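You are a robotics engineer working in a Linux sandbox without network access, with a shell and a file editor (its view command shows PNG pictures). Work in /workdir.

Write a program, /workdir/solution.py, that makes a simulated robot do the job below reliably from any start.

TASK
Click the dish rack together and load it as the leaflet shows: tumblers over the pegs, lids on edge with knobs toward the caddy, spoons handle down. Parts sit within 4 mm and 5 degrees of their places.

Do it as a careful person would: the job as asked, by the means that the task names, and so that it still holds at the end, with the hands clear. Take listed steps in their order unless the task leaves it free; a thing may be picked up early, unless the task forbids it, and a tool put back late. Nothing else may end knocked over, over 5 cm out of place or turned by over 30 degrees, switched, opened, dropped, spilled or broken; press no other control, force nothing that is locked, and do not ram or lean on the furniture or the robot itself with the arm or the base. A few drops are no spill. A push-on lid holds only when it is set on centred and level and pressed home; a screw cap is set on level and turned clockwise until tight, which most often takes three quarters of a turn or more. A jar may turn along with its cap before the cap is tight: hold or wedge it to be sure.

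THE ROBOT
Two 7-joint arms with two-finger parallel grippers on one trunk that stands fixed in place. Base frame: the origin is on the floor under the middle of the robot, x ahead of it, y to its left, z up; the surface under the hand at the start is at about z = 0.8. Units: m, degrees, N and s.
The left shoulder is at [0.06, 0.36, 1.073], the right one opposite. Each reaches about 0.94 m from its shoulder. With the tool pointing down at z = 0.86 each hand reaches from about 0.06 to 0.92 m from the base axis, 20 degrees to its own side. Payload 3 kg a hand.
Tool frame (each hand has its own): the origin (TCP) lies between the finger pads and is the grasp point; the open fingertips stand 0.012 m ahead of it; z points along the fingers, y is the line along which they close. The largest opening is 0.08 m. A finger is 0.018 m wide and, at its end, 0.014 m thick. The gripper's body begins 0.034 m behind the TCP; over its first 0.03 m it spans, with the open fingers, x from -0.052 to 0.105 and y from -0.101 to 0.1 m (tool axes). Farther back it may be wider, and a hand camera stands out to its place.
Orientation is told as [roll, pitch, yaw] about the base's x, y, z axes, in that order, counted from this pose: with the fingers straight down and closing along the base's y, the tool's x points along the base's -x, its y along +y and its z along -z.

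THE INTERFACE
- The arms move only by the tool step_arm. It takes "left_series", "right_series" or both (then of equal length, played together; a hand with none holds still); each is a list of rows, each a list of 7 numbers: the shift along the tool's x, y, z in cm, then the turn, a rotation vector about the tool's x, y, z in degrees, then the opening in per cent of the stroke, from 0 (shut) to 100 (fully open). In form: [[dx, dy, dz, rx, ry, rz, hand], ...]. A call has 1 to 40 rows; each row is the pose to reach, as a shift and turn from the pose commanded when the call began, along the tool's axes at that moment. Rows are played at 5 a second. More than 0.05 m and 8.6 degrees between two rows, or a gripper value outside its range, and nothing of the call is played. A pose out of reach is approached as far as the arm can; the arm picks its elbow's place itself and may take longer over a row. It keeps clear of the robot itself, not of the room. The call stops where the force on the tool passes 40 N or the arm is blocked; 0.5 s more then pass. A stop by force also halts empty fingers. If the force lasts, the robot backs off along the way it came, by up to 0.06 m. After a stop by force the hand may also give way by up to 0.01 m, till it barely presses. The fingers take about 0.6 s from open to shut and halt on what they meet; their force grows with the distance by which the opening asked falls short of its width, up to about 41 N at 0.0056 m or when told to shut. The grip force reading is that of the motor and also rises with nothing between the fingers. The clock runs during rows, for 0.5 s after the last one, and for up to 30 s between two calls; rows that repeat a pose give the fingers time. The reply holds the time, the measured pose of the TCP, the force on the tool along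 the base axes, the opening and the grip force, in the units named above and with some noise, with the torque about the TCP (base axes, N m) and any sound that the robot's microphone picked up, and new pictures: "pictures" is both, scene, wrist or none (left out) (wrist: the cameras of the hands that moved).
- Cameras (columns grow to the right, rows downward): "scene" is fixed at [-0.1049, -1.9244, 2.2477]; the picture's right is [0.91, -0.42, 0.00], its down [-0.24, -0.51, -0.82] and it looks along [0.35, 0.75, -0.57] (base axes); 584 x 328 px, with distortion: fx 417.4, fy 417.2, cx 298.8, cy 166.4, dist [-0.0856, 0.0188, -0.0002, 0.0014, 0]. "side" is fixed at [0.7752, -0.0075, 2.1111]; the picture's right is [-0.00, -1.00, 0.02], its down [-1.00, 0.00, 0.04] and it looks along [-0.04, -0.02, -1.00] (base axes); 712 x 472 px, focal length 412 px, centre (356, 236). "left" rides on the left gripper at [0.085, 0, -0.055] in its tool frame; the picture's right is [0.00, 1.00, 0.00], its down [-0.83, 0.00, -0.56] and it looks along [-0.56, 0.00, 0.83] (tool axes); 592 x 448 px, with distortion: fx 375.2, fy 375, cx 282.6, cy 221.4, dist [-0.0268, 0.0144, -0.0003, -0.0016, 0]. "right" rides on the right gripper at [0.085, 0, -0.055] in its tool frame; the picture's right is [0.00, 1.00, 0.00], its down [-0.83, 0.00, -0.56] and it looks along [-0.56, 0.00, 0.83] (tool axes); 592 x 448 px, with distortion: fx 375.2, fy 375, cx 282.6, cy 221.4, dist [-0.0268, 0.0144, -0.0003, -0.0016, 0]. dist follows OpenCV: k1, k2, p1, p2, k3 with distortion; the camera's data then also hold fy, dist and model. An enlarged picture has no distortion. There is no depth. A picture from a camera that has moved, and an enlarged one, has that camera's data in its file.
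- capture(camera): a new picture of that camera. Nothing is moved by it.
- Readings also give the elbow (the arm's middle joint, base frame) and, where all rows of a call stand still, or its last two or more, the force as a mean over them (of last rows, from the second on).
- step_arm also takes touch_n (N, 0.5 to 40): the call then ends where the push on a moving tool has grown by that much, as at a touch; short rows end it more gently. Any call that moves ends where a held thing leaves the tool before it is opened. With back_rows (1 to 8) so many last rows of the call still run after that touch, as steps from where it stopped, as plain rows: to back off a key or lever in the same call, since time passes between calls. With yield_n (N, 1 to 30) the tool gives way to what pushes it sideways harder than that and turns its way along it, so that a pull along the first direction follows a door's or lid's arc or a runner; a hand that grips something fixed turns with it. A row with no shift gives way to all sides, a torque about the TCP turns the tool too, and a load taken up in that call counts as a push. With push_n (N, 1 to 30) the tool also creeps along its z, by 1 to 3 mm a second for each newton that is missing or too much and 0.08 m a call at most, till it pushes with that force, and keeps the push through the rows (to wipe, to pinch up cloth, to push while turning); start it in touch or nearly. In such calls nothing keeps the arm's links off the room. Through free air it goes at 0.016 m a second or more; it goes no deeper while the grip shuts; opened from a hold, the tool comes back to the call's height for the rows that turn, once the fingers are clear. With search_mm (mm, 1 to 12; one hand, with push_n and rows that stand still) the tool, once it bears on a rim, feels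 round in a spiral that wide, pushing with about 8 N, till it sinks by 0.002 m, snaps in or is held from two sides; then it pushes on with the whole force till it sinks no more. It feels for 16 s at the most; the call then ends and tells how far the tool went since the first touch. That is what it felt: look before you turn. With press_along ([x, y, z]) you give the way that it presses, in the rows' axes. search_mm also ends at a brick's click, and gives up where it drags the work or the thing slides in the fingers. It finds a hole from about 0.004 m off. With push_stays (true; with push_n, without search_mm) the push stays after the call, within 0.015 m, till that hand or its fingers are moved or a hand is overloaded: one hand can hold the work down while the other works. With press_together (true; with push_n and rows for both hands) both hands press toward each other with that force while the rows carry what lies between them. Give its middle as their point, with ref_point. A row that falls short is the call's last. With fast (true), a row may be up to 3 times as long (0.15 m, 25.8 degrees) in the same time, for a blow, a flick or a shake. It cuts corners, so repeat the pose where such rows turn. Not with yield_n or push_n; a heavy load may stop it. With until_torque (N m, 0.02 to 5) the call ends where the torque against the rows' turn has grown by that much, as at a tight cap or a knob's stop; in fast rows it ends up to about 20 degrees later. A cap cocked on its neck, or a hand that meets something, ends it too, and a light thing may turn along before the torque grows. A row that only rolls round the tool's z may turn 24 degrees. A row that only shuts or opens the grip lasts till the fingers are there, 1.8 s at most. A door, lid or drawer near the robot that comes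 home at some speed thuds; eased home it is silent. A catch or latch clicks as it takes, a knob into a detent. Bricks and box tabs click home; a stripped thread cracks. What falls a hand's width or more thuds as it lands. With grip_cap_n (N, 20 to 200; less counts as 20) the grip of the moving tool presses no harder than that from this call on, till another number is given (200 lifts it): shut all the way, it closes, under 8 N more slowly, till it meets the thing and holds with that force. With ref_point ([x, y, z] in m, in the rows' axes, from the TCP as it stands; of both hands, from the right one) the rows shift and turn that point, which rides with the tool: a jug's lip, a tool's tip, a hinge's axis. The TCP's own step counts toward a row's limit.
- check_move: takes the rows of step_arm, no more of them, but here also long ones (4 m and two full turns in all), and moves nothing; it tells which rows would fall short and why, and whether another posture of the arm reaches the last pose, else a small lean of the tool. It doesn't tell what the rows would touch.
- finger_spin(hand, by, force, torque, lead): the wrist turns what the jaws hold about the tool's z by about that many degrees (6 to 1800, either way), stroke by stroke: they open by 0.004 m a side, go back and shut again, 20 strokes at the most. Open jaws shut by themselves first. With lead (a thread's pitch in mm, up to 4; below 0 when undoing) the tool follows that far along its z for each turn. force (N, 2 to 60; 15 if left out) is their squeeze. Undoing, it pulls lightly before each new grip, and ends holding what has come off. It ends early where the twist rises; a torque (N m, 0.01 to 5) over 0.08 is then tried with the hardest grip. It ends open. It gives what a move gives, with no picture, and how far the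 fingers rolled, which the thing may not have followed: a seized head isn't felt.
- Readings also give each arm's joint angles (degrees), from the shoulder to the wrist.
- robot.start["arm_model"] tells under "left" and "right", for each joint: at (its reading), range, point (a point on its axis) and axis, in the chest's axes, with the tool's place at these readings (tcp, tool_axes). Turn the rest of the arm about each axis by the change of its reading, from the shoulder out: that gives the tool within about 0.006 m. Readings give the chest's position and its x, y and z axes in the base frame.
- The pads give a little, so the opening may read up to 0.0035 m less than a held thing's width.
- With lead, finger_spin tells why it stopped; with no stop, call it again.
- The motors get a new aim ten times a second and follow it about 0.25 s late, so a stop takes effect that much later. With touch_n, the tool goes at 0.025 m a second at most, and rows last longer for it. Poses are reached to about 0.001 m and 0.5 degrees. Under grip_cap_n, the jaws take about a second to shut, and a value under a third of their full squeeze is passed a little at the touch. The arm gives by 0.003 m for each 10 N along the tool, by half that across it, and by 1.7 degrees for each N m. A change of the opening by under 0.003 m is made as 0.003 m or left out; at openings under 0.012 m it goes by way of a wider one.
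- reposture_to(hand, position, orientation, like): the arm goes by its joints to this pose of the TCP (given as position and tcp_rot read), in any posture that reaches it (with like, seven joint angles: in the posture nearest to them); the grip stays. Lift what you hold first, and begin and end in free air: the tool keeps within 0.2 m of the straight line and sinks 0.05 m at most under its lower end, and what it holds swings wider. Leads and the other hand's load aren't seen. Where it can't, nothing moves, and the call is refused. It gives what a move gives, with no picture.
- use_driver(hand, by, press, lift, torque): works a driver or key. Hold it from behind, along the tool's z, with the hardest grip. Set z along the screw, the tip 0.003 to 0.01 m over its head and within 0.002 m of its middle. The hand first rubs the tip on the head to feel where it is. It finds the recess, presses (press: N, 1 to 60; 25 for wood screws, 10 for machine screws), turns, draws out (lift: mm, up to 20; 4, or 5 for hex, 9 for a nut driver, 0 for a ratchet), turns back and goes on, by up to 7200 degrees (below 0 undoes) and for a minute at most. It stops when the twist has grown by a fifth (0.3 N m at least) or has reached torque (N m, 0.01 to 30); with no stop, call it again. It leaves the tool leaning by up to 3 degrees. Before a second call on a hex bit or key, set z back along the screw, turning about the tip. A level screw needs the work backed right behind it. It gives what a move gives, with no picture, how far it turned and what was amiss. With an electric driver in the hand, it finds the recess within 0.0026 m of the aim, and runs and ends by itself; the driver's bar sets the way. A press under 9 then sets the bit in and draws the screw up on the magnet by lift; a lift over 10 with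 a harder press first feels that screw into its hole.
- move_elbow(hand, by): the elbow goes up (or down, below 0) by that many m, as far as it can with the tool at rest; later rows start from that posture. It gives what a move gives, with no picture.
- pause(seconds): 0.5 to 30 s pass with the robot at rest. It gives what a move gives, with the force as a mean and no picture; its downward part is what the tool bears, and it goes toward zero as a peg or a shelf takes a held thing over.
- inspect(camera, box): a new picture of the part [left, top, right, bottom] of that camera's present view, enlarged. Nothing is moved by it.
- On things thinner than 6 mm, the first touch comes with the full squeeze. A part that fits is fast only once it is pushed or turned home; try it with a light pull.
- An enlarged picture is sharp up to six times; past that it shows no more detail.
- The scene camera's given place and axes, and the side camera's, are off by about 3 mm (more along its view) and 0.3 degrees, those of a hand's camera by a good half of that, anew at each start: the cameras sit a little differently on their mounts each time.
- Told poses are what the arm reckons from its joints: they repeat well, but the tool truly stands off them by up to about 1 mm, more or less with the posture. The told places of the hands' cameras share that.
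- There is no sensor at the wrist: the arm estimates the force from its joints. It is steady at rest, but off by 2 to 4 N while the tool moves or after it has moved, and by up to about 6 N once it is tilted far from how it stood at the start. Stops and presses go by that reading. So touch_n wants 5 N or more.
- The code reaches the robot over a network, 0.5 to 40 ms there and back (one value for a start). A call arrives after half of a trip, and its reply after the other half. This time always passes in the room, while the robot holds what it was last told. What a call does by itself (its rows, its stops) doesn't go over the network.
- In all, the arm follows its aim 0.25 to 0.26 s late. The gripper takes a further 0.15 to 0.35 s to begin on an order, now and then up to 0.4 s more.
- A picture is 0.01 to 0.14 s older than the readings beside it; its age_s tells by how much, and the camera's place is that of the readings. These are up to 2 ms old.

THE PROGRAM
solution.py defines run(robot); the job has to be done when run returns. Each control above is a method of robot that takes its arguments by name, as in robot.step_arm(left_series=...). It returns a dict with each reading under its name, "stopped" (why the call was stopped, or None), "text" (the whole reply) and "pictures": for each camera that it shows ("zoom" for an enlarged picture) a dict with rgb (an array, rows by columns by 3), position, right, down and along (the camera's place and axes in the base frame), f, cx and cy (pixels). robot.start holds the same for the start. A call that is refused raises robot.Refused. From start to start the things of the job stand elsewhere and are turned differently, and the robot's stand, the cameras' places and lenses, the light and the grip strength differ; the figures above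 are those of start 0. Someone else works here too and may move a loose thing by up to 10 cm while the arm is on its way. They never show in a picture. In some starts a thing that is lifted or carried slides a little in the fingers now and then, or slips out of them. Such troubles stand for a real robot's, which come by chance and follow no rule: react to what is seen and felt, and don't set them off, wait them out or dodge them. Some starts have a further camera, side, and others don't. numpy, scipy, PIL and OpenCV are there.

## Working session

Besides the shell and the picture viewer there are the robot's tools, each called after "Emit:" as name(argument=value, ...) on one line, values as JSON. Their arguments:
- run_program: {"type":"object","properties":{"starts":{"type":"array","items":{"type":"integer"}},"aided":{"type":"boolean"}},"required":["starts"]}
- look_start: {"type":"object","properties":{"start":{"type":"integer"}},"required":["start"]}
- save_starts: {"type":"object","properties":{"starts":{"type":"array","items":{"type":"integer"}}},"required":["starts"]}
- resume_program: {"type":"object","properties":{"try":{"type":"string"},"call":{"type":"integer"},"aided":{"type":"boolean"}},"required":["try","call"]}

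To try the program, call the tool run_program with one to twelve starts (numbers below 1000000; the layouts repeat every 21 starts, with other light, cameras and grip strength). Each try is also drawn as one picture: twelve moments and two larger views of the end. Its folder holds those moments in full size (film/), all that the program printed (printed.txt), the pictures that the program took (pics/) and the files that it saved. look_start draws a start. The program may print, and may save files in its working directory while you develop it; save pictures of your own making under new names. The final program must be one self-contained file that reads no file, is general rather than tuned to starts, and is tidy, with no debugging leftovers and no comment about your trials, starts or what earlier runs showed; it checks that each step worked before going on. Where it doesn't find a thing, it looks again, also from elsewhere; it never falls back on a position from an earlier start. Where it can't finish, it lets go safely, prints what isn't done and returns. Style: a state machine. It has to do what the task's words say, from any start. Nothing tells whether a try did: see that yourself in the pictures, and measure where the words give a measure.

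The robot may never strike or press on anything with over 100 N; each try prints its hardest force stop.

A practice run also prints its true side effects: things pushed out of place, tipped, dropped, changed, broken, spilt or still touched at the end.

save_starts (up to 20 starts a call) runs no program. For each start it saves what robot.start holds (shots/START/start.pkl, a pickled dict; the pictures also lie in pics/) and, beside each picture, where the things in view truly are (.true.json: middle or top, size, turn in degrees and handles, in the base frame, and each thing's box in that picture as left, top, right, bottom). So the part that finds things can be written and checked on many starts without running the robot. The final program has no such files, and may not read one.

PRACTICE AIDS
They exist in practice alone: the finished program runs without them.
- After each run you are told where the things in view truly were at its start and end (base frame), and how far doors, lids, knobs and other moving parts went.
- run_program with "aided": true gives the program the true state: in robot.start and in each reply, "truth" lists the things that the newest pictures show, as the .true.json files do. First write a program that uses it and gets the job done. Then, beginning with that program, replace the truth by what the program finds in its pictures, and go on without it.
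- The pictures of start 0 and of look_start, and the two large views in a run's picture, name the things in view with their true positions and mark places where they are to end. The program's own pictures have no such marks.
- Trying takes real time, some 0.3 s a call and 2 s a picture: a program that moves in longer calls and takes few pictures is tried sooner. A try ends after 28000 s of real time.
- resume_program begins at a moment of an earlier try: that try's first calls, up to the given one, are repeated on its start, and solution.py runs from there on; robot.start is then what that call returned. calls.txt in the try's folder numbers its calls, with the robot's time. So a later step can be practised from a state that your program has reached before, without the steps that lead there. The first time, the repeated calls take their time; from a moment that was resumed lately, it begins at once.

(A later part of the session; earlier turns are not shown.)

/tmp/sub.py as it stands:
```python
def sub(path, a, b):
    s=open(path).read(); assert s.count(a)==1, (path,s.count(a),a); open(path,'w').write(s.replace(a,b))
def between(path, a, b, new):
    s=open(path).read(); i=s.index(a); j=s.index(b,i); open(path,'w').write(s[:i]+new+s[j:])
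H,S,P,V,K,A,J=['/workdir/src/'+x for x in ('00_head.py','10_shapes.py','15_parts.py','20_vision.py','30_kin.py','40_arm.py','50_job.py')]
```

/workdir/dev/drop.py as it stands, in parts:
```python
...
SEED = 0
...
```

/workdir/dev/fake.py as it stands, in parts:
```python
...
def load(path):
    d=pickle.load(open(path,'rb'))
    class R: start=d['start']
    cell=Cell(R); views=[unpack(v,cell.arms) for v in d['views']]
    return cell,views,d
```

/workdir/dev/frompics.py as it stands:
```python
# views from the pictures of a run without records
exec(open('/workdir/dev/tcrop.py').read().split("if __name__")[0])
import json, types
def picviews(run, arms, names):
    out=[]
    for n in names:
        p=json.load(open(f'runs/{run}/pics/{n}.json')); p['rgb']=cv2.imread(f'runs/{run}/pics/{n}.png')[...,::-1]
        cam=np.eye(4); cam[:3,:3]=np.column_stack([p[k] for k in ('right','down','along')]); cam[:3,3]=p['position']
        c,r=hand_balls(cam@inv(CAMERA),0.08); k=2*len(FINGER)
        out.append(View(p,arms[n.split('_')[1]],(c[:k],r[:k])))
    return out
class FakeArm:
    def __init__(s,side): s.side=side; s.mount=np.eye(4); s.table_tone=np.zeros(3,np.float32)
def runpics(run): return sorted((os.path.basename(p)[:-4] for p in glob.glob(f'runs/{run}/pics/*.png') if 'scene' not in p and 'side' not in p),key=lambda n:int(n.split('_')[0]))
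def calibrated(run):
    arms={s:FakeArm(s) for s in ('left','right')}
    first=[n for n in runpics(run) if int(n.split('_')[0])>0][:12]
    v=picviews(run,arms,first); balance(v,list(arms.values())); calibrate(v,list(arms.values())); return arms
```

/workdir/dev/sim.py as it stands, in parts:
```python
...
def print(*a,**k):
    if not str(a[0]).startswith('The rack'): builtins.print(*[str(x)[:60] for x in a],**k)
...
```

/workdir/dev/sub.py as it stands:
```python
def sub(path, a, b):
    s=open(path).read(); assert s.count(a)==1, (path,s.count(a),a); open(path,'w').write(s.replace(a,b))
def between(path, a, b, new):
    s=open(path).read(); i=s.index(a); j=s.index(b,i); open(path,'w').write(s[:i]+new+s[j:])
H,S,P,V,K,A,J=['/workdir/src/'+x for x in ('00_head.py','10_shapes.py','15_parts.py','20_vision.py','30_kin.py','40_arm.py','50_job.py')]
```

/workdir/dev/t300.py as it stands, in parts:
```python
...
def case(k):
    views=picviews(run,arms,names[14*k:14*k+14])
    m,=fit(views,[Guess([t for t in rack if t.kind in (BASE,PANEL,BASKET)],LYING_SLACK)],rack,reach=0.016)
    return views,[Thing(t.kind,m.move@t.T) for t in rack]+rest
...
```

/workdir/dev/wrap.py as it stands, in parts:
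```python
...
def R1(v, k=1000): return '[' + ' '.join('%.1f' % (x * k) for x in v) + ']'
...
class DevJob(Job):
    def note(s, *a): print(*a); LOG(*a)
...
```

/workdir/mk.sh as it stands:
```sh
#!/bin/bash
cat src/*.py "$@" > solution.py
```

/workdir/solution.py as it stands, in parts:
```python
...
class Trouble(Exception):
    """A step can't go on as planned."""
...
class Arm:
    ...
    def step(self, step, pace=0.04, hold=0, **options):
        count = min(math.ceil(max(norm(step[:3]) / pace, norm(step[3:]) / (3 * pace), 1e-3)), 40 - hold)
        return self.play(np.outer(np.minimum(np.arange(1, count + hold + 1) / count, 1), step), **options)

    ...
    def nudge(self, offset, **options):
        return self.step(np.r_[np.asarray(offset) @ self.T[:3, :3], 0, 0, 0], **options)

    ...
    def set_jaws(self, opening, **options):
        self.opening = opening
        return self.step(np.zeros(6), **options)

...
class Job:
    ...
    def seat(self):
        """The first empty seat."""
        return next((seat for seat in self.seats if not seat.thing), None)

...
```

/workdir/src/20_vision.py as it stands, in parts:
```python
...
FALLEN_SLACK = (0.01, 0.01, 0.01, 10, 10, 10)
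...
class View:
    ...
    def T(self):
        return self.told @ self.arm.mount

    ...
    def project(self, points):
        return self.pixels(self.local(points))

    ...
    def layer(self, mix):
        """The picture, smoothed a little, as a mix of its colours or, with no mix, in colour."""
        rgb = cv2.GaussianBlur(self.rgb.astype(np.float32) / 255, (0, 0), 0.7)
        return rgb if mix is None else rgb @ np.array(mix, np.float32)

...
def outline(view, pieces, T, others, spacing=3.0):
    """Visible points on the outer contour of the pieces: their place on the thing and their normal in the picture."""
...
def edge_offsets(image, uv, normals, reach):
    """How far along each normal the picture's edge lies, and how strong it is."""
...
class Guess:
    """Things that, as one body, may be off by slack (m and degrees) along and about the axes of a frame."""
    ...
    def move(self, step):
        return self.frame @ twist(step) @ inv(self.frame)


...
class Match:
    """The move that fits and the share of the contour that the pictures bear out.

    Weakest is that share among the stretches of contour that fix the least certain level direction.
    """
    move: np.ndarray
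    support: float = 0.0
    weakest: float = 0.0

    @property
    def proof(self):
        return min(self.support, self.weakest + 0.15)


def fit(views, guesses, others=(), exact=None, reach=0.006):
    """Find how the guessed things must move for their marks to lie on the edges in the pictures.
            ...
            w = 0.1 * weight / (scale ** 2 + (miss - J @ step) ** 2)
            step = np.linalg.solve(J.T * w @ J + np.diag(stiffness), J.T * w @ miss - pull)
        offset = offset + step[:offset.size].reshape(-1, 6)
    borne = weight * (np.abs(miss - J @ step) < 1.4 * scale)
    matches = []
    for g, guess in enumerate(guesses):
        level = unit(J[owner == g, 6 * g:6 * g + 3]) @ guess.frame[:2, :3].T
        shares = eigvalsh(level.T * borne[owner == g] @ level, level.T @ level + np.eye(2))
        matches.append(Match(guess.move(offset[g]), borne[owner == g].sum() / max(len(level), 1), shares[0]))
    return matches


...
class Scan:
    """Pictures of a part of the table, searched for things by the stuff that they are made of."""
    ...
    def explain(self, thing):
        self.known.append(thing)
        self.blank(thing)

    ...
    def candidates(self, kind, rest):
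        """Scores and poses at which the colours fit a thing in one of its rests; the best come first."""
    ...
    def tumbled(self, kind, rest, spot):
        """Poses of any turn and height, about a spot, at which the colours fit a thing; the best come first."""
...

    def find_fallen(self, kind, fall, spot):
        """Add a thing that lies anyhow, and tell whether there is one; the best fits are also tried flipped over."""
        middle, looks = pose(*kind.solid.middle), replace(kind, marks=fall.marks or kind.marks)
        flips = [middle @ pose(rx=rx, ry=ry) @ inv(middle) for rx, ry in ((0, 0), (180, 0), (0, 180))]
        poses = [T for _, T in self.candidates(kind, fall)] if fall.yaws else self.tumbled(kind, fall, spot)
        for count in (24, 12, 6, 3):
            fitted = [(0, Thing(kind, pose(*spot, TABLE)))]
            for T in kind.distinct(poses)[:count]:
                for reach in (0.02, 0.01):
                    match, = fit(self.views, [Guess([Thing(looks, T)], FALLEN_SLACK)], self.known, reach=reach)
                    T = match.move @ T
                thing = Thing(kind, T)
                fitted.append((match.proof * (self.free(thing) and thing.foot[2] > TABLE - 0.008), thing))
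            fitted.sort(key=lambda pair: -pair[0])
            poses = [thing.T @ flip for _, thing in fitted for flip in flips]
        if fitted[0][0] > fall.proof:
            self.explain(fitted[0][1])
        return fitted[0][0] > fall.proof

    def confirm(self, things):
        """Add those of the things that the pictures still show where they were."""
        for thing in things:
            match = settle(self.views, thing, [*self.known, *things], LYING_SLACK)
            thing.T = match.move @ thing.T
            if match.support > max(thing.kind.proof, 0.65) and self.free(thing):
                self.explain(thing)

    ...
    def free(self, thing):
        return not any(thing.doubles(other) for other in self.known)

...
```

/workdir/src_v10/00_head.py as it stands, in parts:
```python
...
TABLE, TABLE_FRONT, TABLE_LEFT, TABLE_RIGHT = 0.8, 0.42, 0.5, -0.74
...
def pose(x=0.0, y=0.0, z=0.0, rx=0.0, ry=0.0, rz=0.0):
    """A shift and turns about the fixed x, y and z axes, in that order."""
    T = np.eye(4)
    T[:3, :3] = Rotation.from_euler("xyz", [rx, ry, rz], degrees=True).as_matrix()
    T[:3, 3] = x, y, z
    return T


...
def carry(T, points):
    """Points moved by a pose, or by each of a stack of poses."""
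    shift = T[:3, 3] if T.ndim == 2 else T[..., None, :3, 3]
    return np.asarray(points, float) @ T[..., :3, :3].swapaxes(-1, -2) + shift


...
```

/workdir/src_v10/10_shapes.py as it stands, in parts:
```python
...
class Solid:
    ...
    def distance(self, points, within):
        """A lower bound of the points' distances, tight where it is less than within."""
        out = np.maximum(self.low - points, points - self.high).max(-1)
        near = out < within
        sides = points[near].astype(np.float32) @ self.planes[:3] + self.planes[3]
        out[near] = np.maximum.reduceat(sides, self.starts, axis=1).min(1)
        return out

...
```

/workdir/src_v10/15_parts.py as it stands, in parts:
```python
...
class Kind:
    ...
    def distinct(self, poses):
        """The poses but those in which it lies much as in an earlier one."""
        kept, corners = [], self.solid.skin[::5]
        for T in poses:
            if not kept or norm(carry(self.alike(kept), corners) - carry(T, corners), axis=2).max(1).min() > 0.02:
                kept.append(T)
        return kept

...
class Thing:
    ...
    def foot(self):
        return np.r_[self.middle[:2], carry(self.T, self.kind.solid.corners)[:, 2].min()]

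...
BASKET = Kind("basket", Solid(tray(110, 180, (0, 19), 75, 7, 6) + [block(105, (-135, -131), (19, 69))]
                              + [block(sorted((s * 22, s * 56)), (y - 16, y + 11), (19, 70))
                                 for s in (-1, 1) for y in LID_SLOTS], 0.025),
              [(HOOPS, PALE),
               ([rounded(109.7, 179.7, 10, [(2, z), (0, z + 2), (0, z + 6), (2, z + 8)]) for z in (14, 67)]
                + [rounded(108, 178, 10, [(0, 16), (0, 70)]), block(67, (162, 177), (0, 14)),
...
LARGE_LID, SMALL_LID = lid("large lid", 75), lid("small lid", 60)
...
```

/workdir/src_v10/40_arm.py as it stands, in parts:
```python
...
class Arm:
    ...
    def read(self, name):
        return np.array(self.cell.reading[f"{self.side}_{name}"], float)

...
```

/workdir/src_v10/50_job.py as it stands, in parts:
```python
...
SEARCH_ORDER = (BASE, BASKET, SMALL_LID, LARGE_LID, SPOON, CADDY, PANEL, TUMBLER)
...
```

View /workdir/v/c.png

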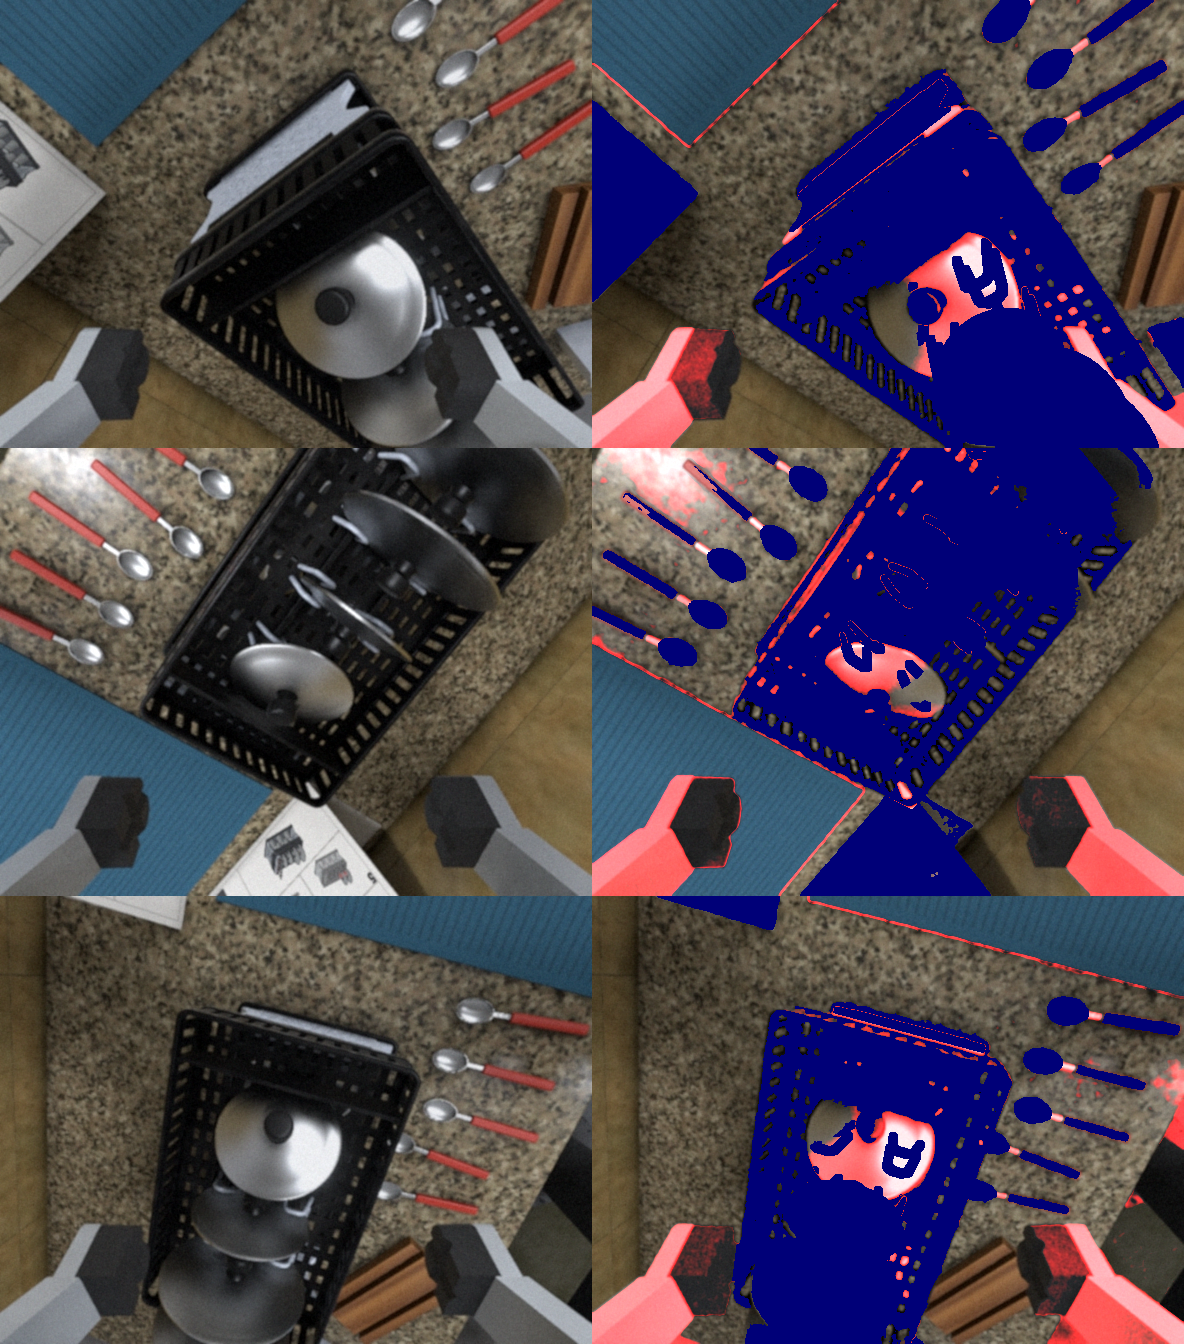

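```bash
cd /workdir && python - <<'EOF'
exec(open('/workdir/dev/sub.py').read())
sub(V, "middle, looks = pose(*kind.solid.middle), replace", "middle, looks = pose(*kind.solid.skin.mean(0)), replace")
EOF
./mk.sh; cat > dev/t300b.py <<'EOF'
exec(open('/workdir/dev/t300.py').read().split("if __name__")[0])
print([R1(k.solid.skin.mean(0)) for k in SEARCH_ORDER])
for k in map(int,sys.argv[1:]):
    views,known=case(k); scan=Scan(views,known); t=time.time()
    ok=scan.find_fallen(SMALL_LID,SMALL_LID.falls[0],np.array([0.76,-0.17]))
    print(k,ok,R1(scan.known[-1].middle),R1(scan.known[-1].T[:3,2],1),'%.0fs'%(time.time()-t),flush=True)
EOF
(OMP_NUM_THREADS=1 python dev/t300b.py 0 2 4 & OMP_NUM_THREADS=1 python dev/t300b.py 1 3 5; wait)
```

```text
['[-0.0 -0.0 14.7]', '[0.1 0.4 35.0]', '[0.4 0.2 9.0]', '[-0.2 -0.2 7.1]', '[-0.0 -0.0 94.3]', '[-0.0 0.0 44.3]', '[2.2 -0.0 56.6]', '[0.1 -0.5 35.1]']
1 True [755.9 -182.9 996.9] [-0.0 0.7 -0.7] 25s
['[-0.0 -0.0 14.7]', '[0.1 0.4 35.0]', '[0.4 0.2 9.0]', '[-0.2 -0.2 7.1]', '[-0.0 -0.0 94.3]', '[-0.0 0.0 44.3]', '[2.2 -0.0 56.6]', '[0.1 -0.5 35.1]']
0 True [756.2 -183.0 997.4] [0.0 0.7 -0.7] 32s
2 True [755.8 -183.5 997.5] [-0.0 0.7 -0.7] 26s
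3 True [755.9 -183.0 997.2] [0.0 0.7 -0.7] 33s
4 True [755.8 -183.1 996.7] [-0.0 0.7 -0.7] 26s
5 True [756.1 -183.8 997.0] [0.0 0.7 -0.8] 26s
```

```bash
cd /workdir && cat > dev/t300c.py <<'EOF'
exec(open('/workdir/dev/t300.py').read().split("if __name__")[0])
views,known=case(0); looks=replace(SMALL_LID,marks=SMALL_LID.falls[0].marks); ims=[]
for mid,rx in (((0.7559,-0.2047,1.0214),45),((0.7562,-0.183,0.9974),-135)):
    T=pose(*mid,rx=rx)@pose(*-SMALL_LID.solid.middle)
    for reach in (0.02,0.01):
        m,=fit(views,[Guess([Thing(looks,T)],FALLEN_SLACK)],known,reach=reach); T=m.move@T
    th=Thing(SMALL_LID,T); skin=carry(T,SMALL_LID.solid.skin)
    print(R1(th.middle),R1(T[:3,2],1),m.support,m.weakest,m.proof,[(o.kind.name,round(1000*float(o.kind.solid.distance(carry(inv(o.T),skin),0.02).min()),1)) for o in known if o.kind in (BASKET,SMALL_LID)])
    for v in views:
        for pieces,stuff in looks.marks:
            pts,nrm=outline(v,pieces,T,known+th.screens)
            if len(pts)>5:
                uv=v.project(carry(T,pts)); miss,st=edge_offsets(v.layer(stuff.edge),uv,nrm,2.5); print('   ',len(pts),'%.2f'%(np.clip(st/0.04-0.3,0,1)*(np.abs(miss)<1)).mean(),end='')
        print(end='|')
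    print()
EOF
OMP_NUM_THREADS=1 python dev/t300c.py
```

```text
[755.9 -204.7 1021.4] [-0.0 -0.7 0.7] 0.804205752677799 0.7202097496901916 0.804205752677799 [('basket', 0.4), ('small lid', 14.1)]
||||||||    118 0.96    45 0.88|    34 0.47|||    107 0.68    36 0.35|    104 0.91    40 0.80|
[756.2 -183.0 997.4] [0.0 0.7 -0.7] 0.8497041732481081 0.7540555627162062 0.8497041732481081 [('basket', -2.6), ('small lid', 15.4)]
||||||||    118 0.94|    34 0.48|||    107 0.68|    104 0.90|
```

```bash
cd /workdir && python - <<'EOF'
exec(open('/workdir/dev/sub.py').read())
sub(V, '''    """The move that fits and the share of the contour that the pictures bear out.

    Weakest is that share among the stretches of contour that fix the least certain level direction.
    """
    move: np.ndarray
    support: float = 0.0
    weakest: float = 0.0
''', '''    """The move that fits, the share of the contour that the pictures bear out, and the length of that contour.

    Weakest is that share among the stretches of contour that fix the least certain level direction.
    """
    move: np.ndarray
    support: float = 0.0
    weakest: float = 0.0
    length: int = 0
''')
sub(V, '''        matches.append(Match(guess.move(offset[g]), borne[owner == g].sum() / max(len(level), 1), shares[0]))
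''', '''        support = borne[owner == g].sum() / max(len(level), 1)
        matches.append(Match(guess.move(offset[g]), support, shares[0], len(level)))
''')
s=open(V).read(); a=s.index('    def find_fallen'); b=s.index('    def confirm')
s=s[:a]+'''    def find_fallen(self, kind, fall, spot):
        """Add a thing that lies anyhow, and tell whether there is one.

        The best fits are also tried flipped over; of those that fit about as well, the one that shows most is taken.
        """
        middle, looks = pose(*kind.solid.skin.mean(0)), replace(kind, marks=fall.marks or kind.marks)
        flips = [middle @ pose(rx=rx, ry=ry) @ inv(middle) for rx, ry in ((0, 0), (180, 0), (0, 180))]
        poses = [T for _, T in self.candidates(kind, fall)] if fall.yaws else self.tumbled(kind, fall, spot)
        for count in (24, 12, 6, 3):
            fitted = [(0, 0, Thing(kind, pose(*spot, TABLE)))]
            for T in kind.distinct(poses)[:count]:
                for reach in (0.02, 0.01):
                    match, = fit(self.views, [Guess([Thing(looks, T)], FALLEN_SLACK)], self.known, reach=reach)
                    T = match.move @ T
                thing = Thing(kind, T)
                fitted.append((match.proof * (self.free(thing) and thing.foot[2] > TABLE - 0.008), match.length, thing))
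            fitted.sort(key=lambda entry: -entry[0])
            poses = [thing.T @ flip for *_, thing in fitted for flip in flips]
        top = fitted[0][0]
        shown = {thing: length * (proof - 0.6 * top)
                 for proof, length, thing in fitted if proof > max(fall.proof, top - 0.1)}
        if shown:
            self.explain(max(shown, key=shown.get))
        return bool(shown)

'''+s[b:]
open(V,'w').write(s)
EOF
./mk.sh; (OMP_NUM_THREADS=1 python dev/t300b.py 0 2 & OMP_NUM_THREADS=1 python dev/t300b.py 1 3; wait) | grep -v "^\['"; ls sv/fall_* | wc -l; ls sv/fall_* | tr '\n' ' '; grep -c "^survey" runs/0{32,33,34,35,36,37,38,39,40}*/printed.txt | tr '\n' ' '
```

```text
1 True [755.9 -182.9 996.9] [-0.0 0.7 -0.7] 26s
0 True [755.9 -204.7 1021.4] [-0.0 -0.7 0.7] 33s
3 True [755.7 -204.6 1021.3] [-0.0 -0.7 0.7] 32s
2 True [755.8 -205.0 1021.6] [0.0 -0.7 0.7] 26s
50
sv/fall_031_start19_1.pkl sv/fall_031_start7_3.pkl sv/fall_032_start0_1.pkl sv/fall_032_start10_1.pkl sv/fall_032_start11_1.pkl sv/fall_032_start12_1.pkl sv/fall_032_start1_1.pkl sv/fall_032_start2_1.pkl sv/fall_032_start3_1.pkl sv/fall_032_start4_1.pkl sv/fall_032_start5_1.pkl sv/fall_032_start6_1.pkl sv/fall_032_start8_1.pkl sv/fall_035_start0_1.pkl sv/fall_035_start10_1.pkl sv/fall_035_start12_1.pkl sv/fall_035_start12_2.pkl sv/fall_035_start1_1.pkl sv/fall_035_start2_2.pkl sv/fall_035_start2_4.pkl sv/fall_035_start3_1.pkl sv/fall_035_start3_2.pkl sv/fall_035_start5_1.pkl sv/fall_036_start1_1.pkl sv/fall_036_start1_2.pkl sv/fall_036_start3_2.pkl sv/fall_036_start5_2.pkl sv/fall_038_start0_6.pkl sv/fall_038_start0_7.pkl sv/fall_038_start10_2.pkl sv/fall_038_start10_4.pkl sv/fall_038_start10_5.pkl sv/fall_038_start11_1.pkl sv/fall_038_start11_3.pkl sv/fall_038_start11_7.pkl sv/fall_038_start1_1.pkl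 sv/fall_038_start1_3.pkl sv/fall_038_start2_1.pkl sv/fall_038_start2_3.pkl sv/fall_038_start5_2.pkl sv/fall_038_start7_1.pkl sv/fall_038_start7_3.pkl sv/fall_038_start7_6.pkl sv/fall_038_start8_3.pkl sv/fall_038_start8_6.pkl sv/fall_038_start8_7.pkl sv/fall_039_start15_2.pkl sv/fall_039_start16_3.pkl sv/fall_039_start17_2.pkl sv/fall_039_start19_1.pkl runs/032_start0/printed.txt:2 runs/032_start1/printed.txt:2 runs/032_start10/printed.txt:2 runs/032_start11/printed.txt:2 runs/032_start12/printed.txt:2 runs/032_start2/printed.txt:2 runs/032_start3/printed.txt:2 runs/032_start4/printed.txt:2 runs/032_start5/printed.txt:2 runs/032_start6/printed.txt:2 runs/032_start8/printed.txt:2 runs/032_start9/printed.txt:2 runs/033_start4/printed.txt:0 runs/034_start3/printed.txt:0 runs/035_start0/printed.txt:2 runs/035_start1/printed.txt:5 runs/035_start10/printed.txt:5 runs/035_start12/printed.txt:5 runs/035_start2/printed.txt:5 runs/035_start3/printed.txt:4 runs/035_start5/printed.txt:5 runs/035_start8/printed.txt:2 runs/036_start0/printed.txt:5 runs/036_start1/printed.txt:5 runs/036_start10/printed.txt:5 runs/036_start2/printed.txt:4 runs/036_start3/printed.txt:5 runs/036_start5/printed.txt:5 runs/037_start0/printed.txt:0 runs/037_start1/printed.txt:0 runs/038_start0/printed.txt:8 runs/038_start1/printed.txt:8 runs/038_start10/printed.txt:8 runs/038_start11/printed.txt:8 runs/038_start2/printed.txt:8 runs/038_start3/printed.txt:5 runs/038_start4/printed.txt:6 runs/038_start5/printed.txt:8 runs/038_start6/printed.txt:6 runs/038_start7/printed.txt:8 runs/038_start8/printed.txt:8 runs/038_start9/printed.txt:5 runs/039_start12/printed.txt:5 runs/039_start13/printed.txt:2 runs/039_start14/printed.txt:8 runs/039_start15/printed.txt:8 runs/039_start16/printed.txt:8 runs/039_start17/printed.txt:8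 runs/039_start19/printed.txt:7 runs/039_start20/printed.txt:8 runs/040_start210/printed.txt:5 runs/040_start213/printed.txt:2 runs/040_start215/printed.txt:2 runs/040_start217/printed.txt:4 runs/040_start219/printed.txt:2 runs/040_start221/printed.txt:1 runs/040_start222/printed.txt:3 runs/040_start223/printed.txt:1 runs/040_start225/printed.txt:2 runs/040_start226/printed.txt:1 runs/040_start227/printed.txt:18 runs/040_start228/printed.txt:1 
```

```bash
cd /workdir && sed -i 's/views,known=case(0); looks/views,known=case(int(sys.argv[1])); looks/' dev/t300c.py && OMP_NUM_THREADS=1 python dev/t300c.py 1;  OMP_NUM_THREADS=1 python dev/t300c.py 4
```

```text
[755.7 -204.7 1021.2] [-0.0 -0.7 0.7] 0.6492822532882964 0.613135937588552 0.6492822532882964 [('basket', -0.2), ('small lid', 14.9)]
||||||||    136 0.69    47 0.34|    13 0.39|    6 0.82||    106 0.79    35 0.09|    113 0.82    35 0.58|
[755.9 -182.9 996.9] [-0.0 0.7 -0.7] 0.6838834693847042 0.6180328860597887 0.6838834693847042 [('basket', -1.6), ('small lid', 16.1)]
||||||||    132 0.67|    14 0.43|    6 0.78||    100 0.64    14 0.00|    113 0.81|
[755.6 -205.0 1021.1] [0.0 -0.7 0.7] 0.627170166125404 0.5934381739094302 0.627170166125404 [('basket', 0.0), ('small lid', 15.0)]
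||||||||    136 0.67    46 0.24|    12 0.30|||    107 0.82    37 0.29|    112 0.79    37 0.52|
[755.7 -183.1 996.8] [-0.0 0.7 -0.7] 0.6597591204713561 0.6034295208597764 0.6597591204713561 [('basket', -1.7), ('small lid', 16.2)]
||||||||    133 0.65|    13 0.31|||    99 0.66    14 0.00|    113 0.79|
```

```bash
cd /workdir && python - <<'EOF'
exec(open('/workdir/dev/sub.py').read())
sub(V, '''        shown = {thing: length * (proof - 0.6 * top)
                 for proof, length, thing in fitted if proof > max(fall.proof, top - 0.1)}
        if shown:
            self.explain(max(shown, key=shown.get))
        return bool(shown)
''', '''        if top > fall.proof:
            shown = {thing: length * (proof - 0.6 * top) for proof, length, thing in fitted if proof > top - 0.08}
            self.explain(max(shown, key=shown.get))
        return top > fall.proof
''')
EOF
cat > dev/e30.py <<'EOF'
# drops on the last stretch of the carry or while aligning
_align = DevJob.align
def align_(s):
    if not hasattr(s, 'rng2'):
        s.rng2 = np.random.default_rng(int(abs(s.start0['left_position'][0] * 1e4 + s.start0['right_position'][1] * 1e7)) + SEED)
        s.late = list(LATE(s.rng2))
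    if s.seat.name in s.late:
        s.late.remove(s.seat.name)
        arm = s.move.arm; down = s.rng2.uniform(0, 0.024); side = s.rng2.normal(0, 0.003, 2)
        arm.nudge((*side, -down), pace=0.02)
        s.note('DROP', s.seat.name, 'down %.0f' % (1000 * down), R1(arm.load.middle))
        arm.set_jaws(s.move.grip.width + 0.003); arm.step(np.zeros(6), hold=3); arm.load = None
        raise Trouble('dropped on purpose')
    return _align(s)
align_.__name__ = 'align'; DevJob.align = align_
LATE = lambda rng: [f'tumbler {rng.integers(1, 7)}', *(f'lid {k}' for k in rng.choice(4, 2, replace=False) + 1), 'caddy', f'spoon {rng.integers(1, 3)}']
GIVEN_UP = []
SKIP = lambda job: GIVEN_UP
_survey2 = DevJob.survey
def survey2(s):
    nxt = _survey2(s); seat = s.seat
    if seat:
        seat.looks = getattr(seat, 'looks', 0) + 1
        if seat.looks > 3: s.note('GIVE UP', seat.name); GIVEN_UP.append(seat.name); s.late = [x for x in s.late if x.split()[0] != seat.name.split()[0]]; return s.choose
    return nxt
survey2.__name__ = 'survey'; DevJob.survey = survey2
STOP_AFTER = 14; STOP_SEAT = 'spoon 3'; SEED = 7
EOF
./mk.sh dev/wrap.py dev/drop.py dev/e30.py; python -c "import ast;ast.parse(open('solution.py').read())"; cat dev/sub.py
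```

```text
def sub(path, a, b):
    s=open(path).read(); assert s.count(a)==1, (path,s.count(a),a); open(path,'w').write(s.replace(a,b))
def between(path, a, b, new):
    s=open(path).read(); i=s.index(a); j=s.index(b,i); open(path,'w').write(s[:i]+new+s[j:])
H,S,P,V,K,A,J=['/workdir/src/'+x for x in ('00_head.py','10_shapes.py','15_parts.py','20_vision.py','30_kin.py','40_arm.py','50_job.py')]
```

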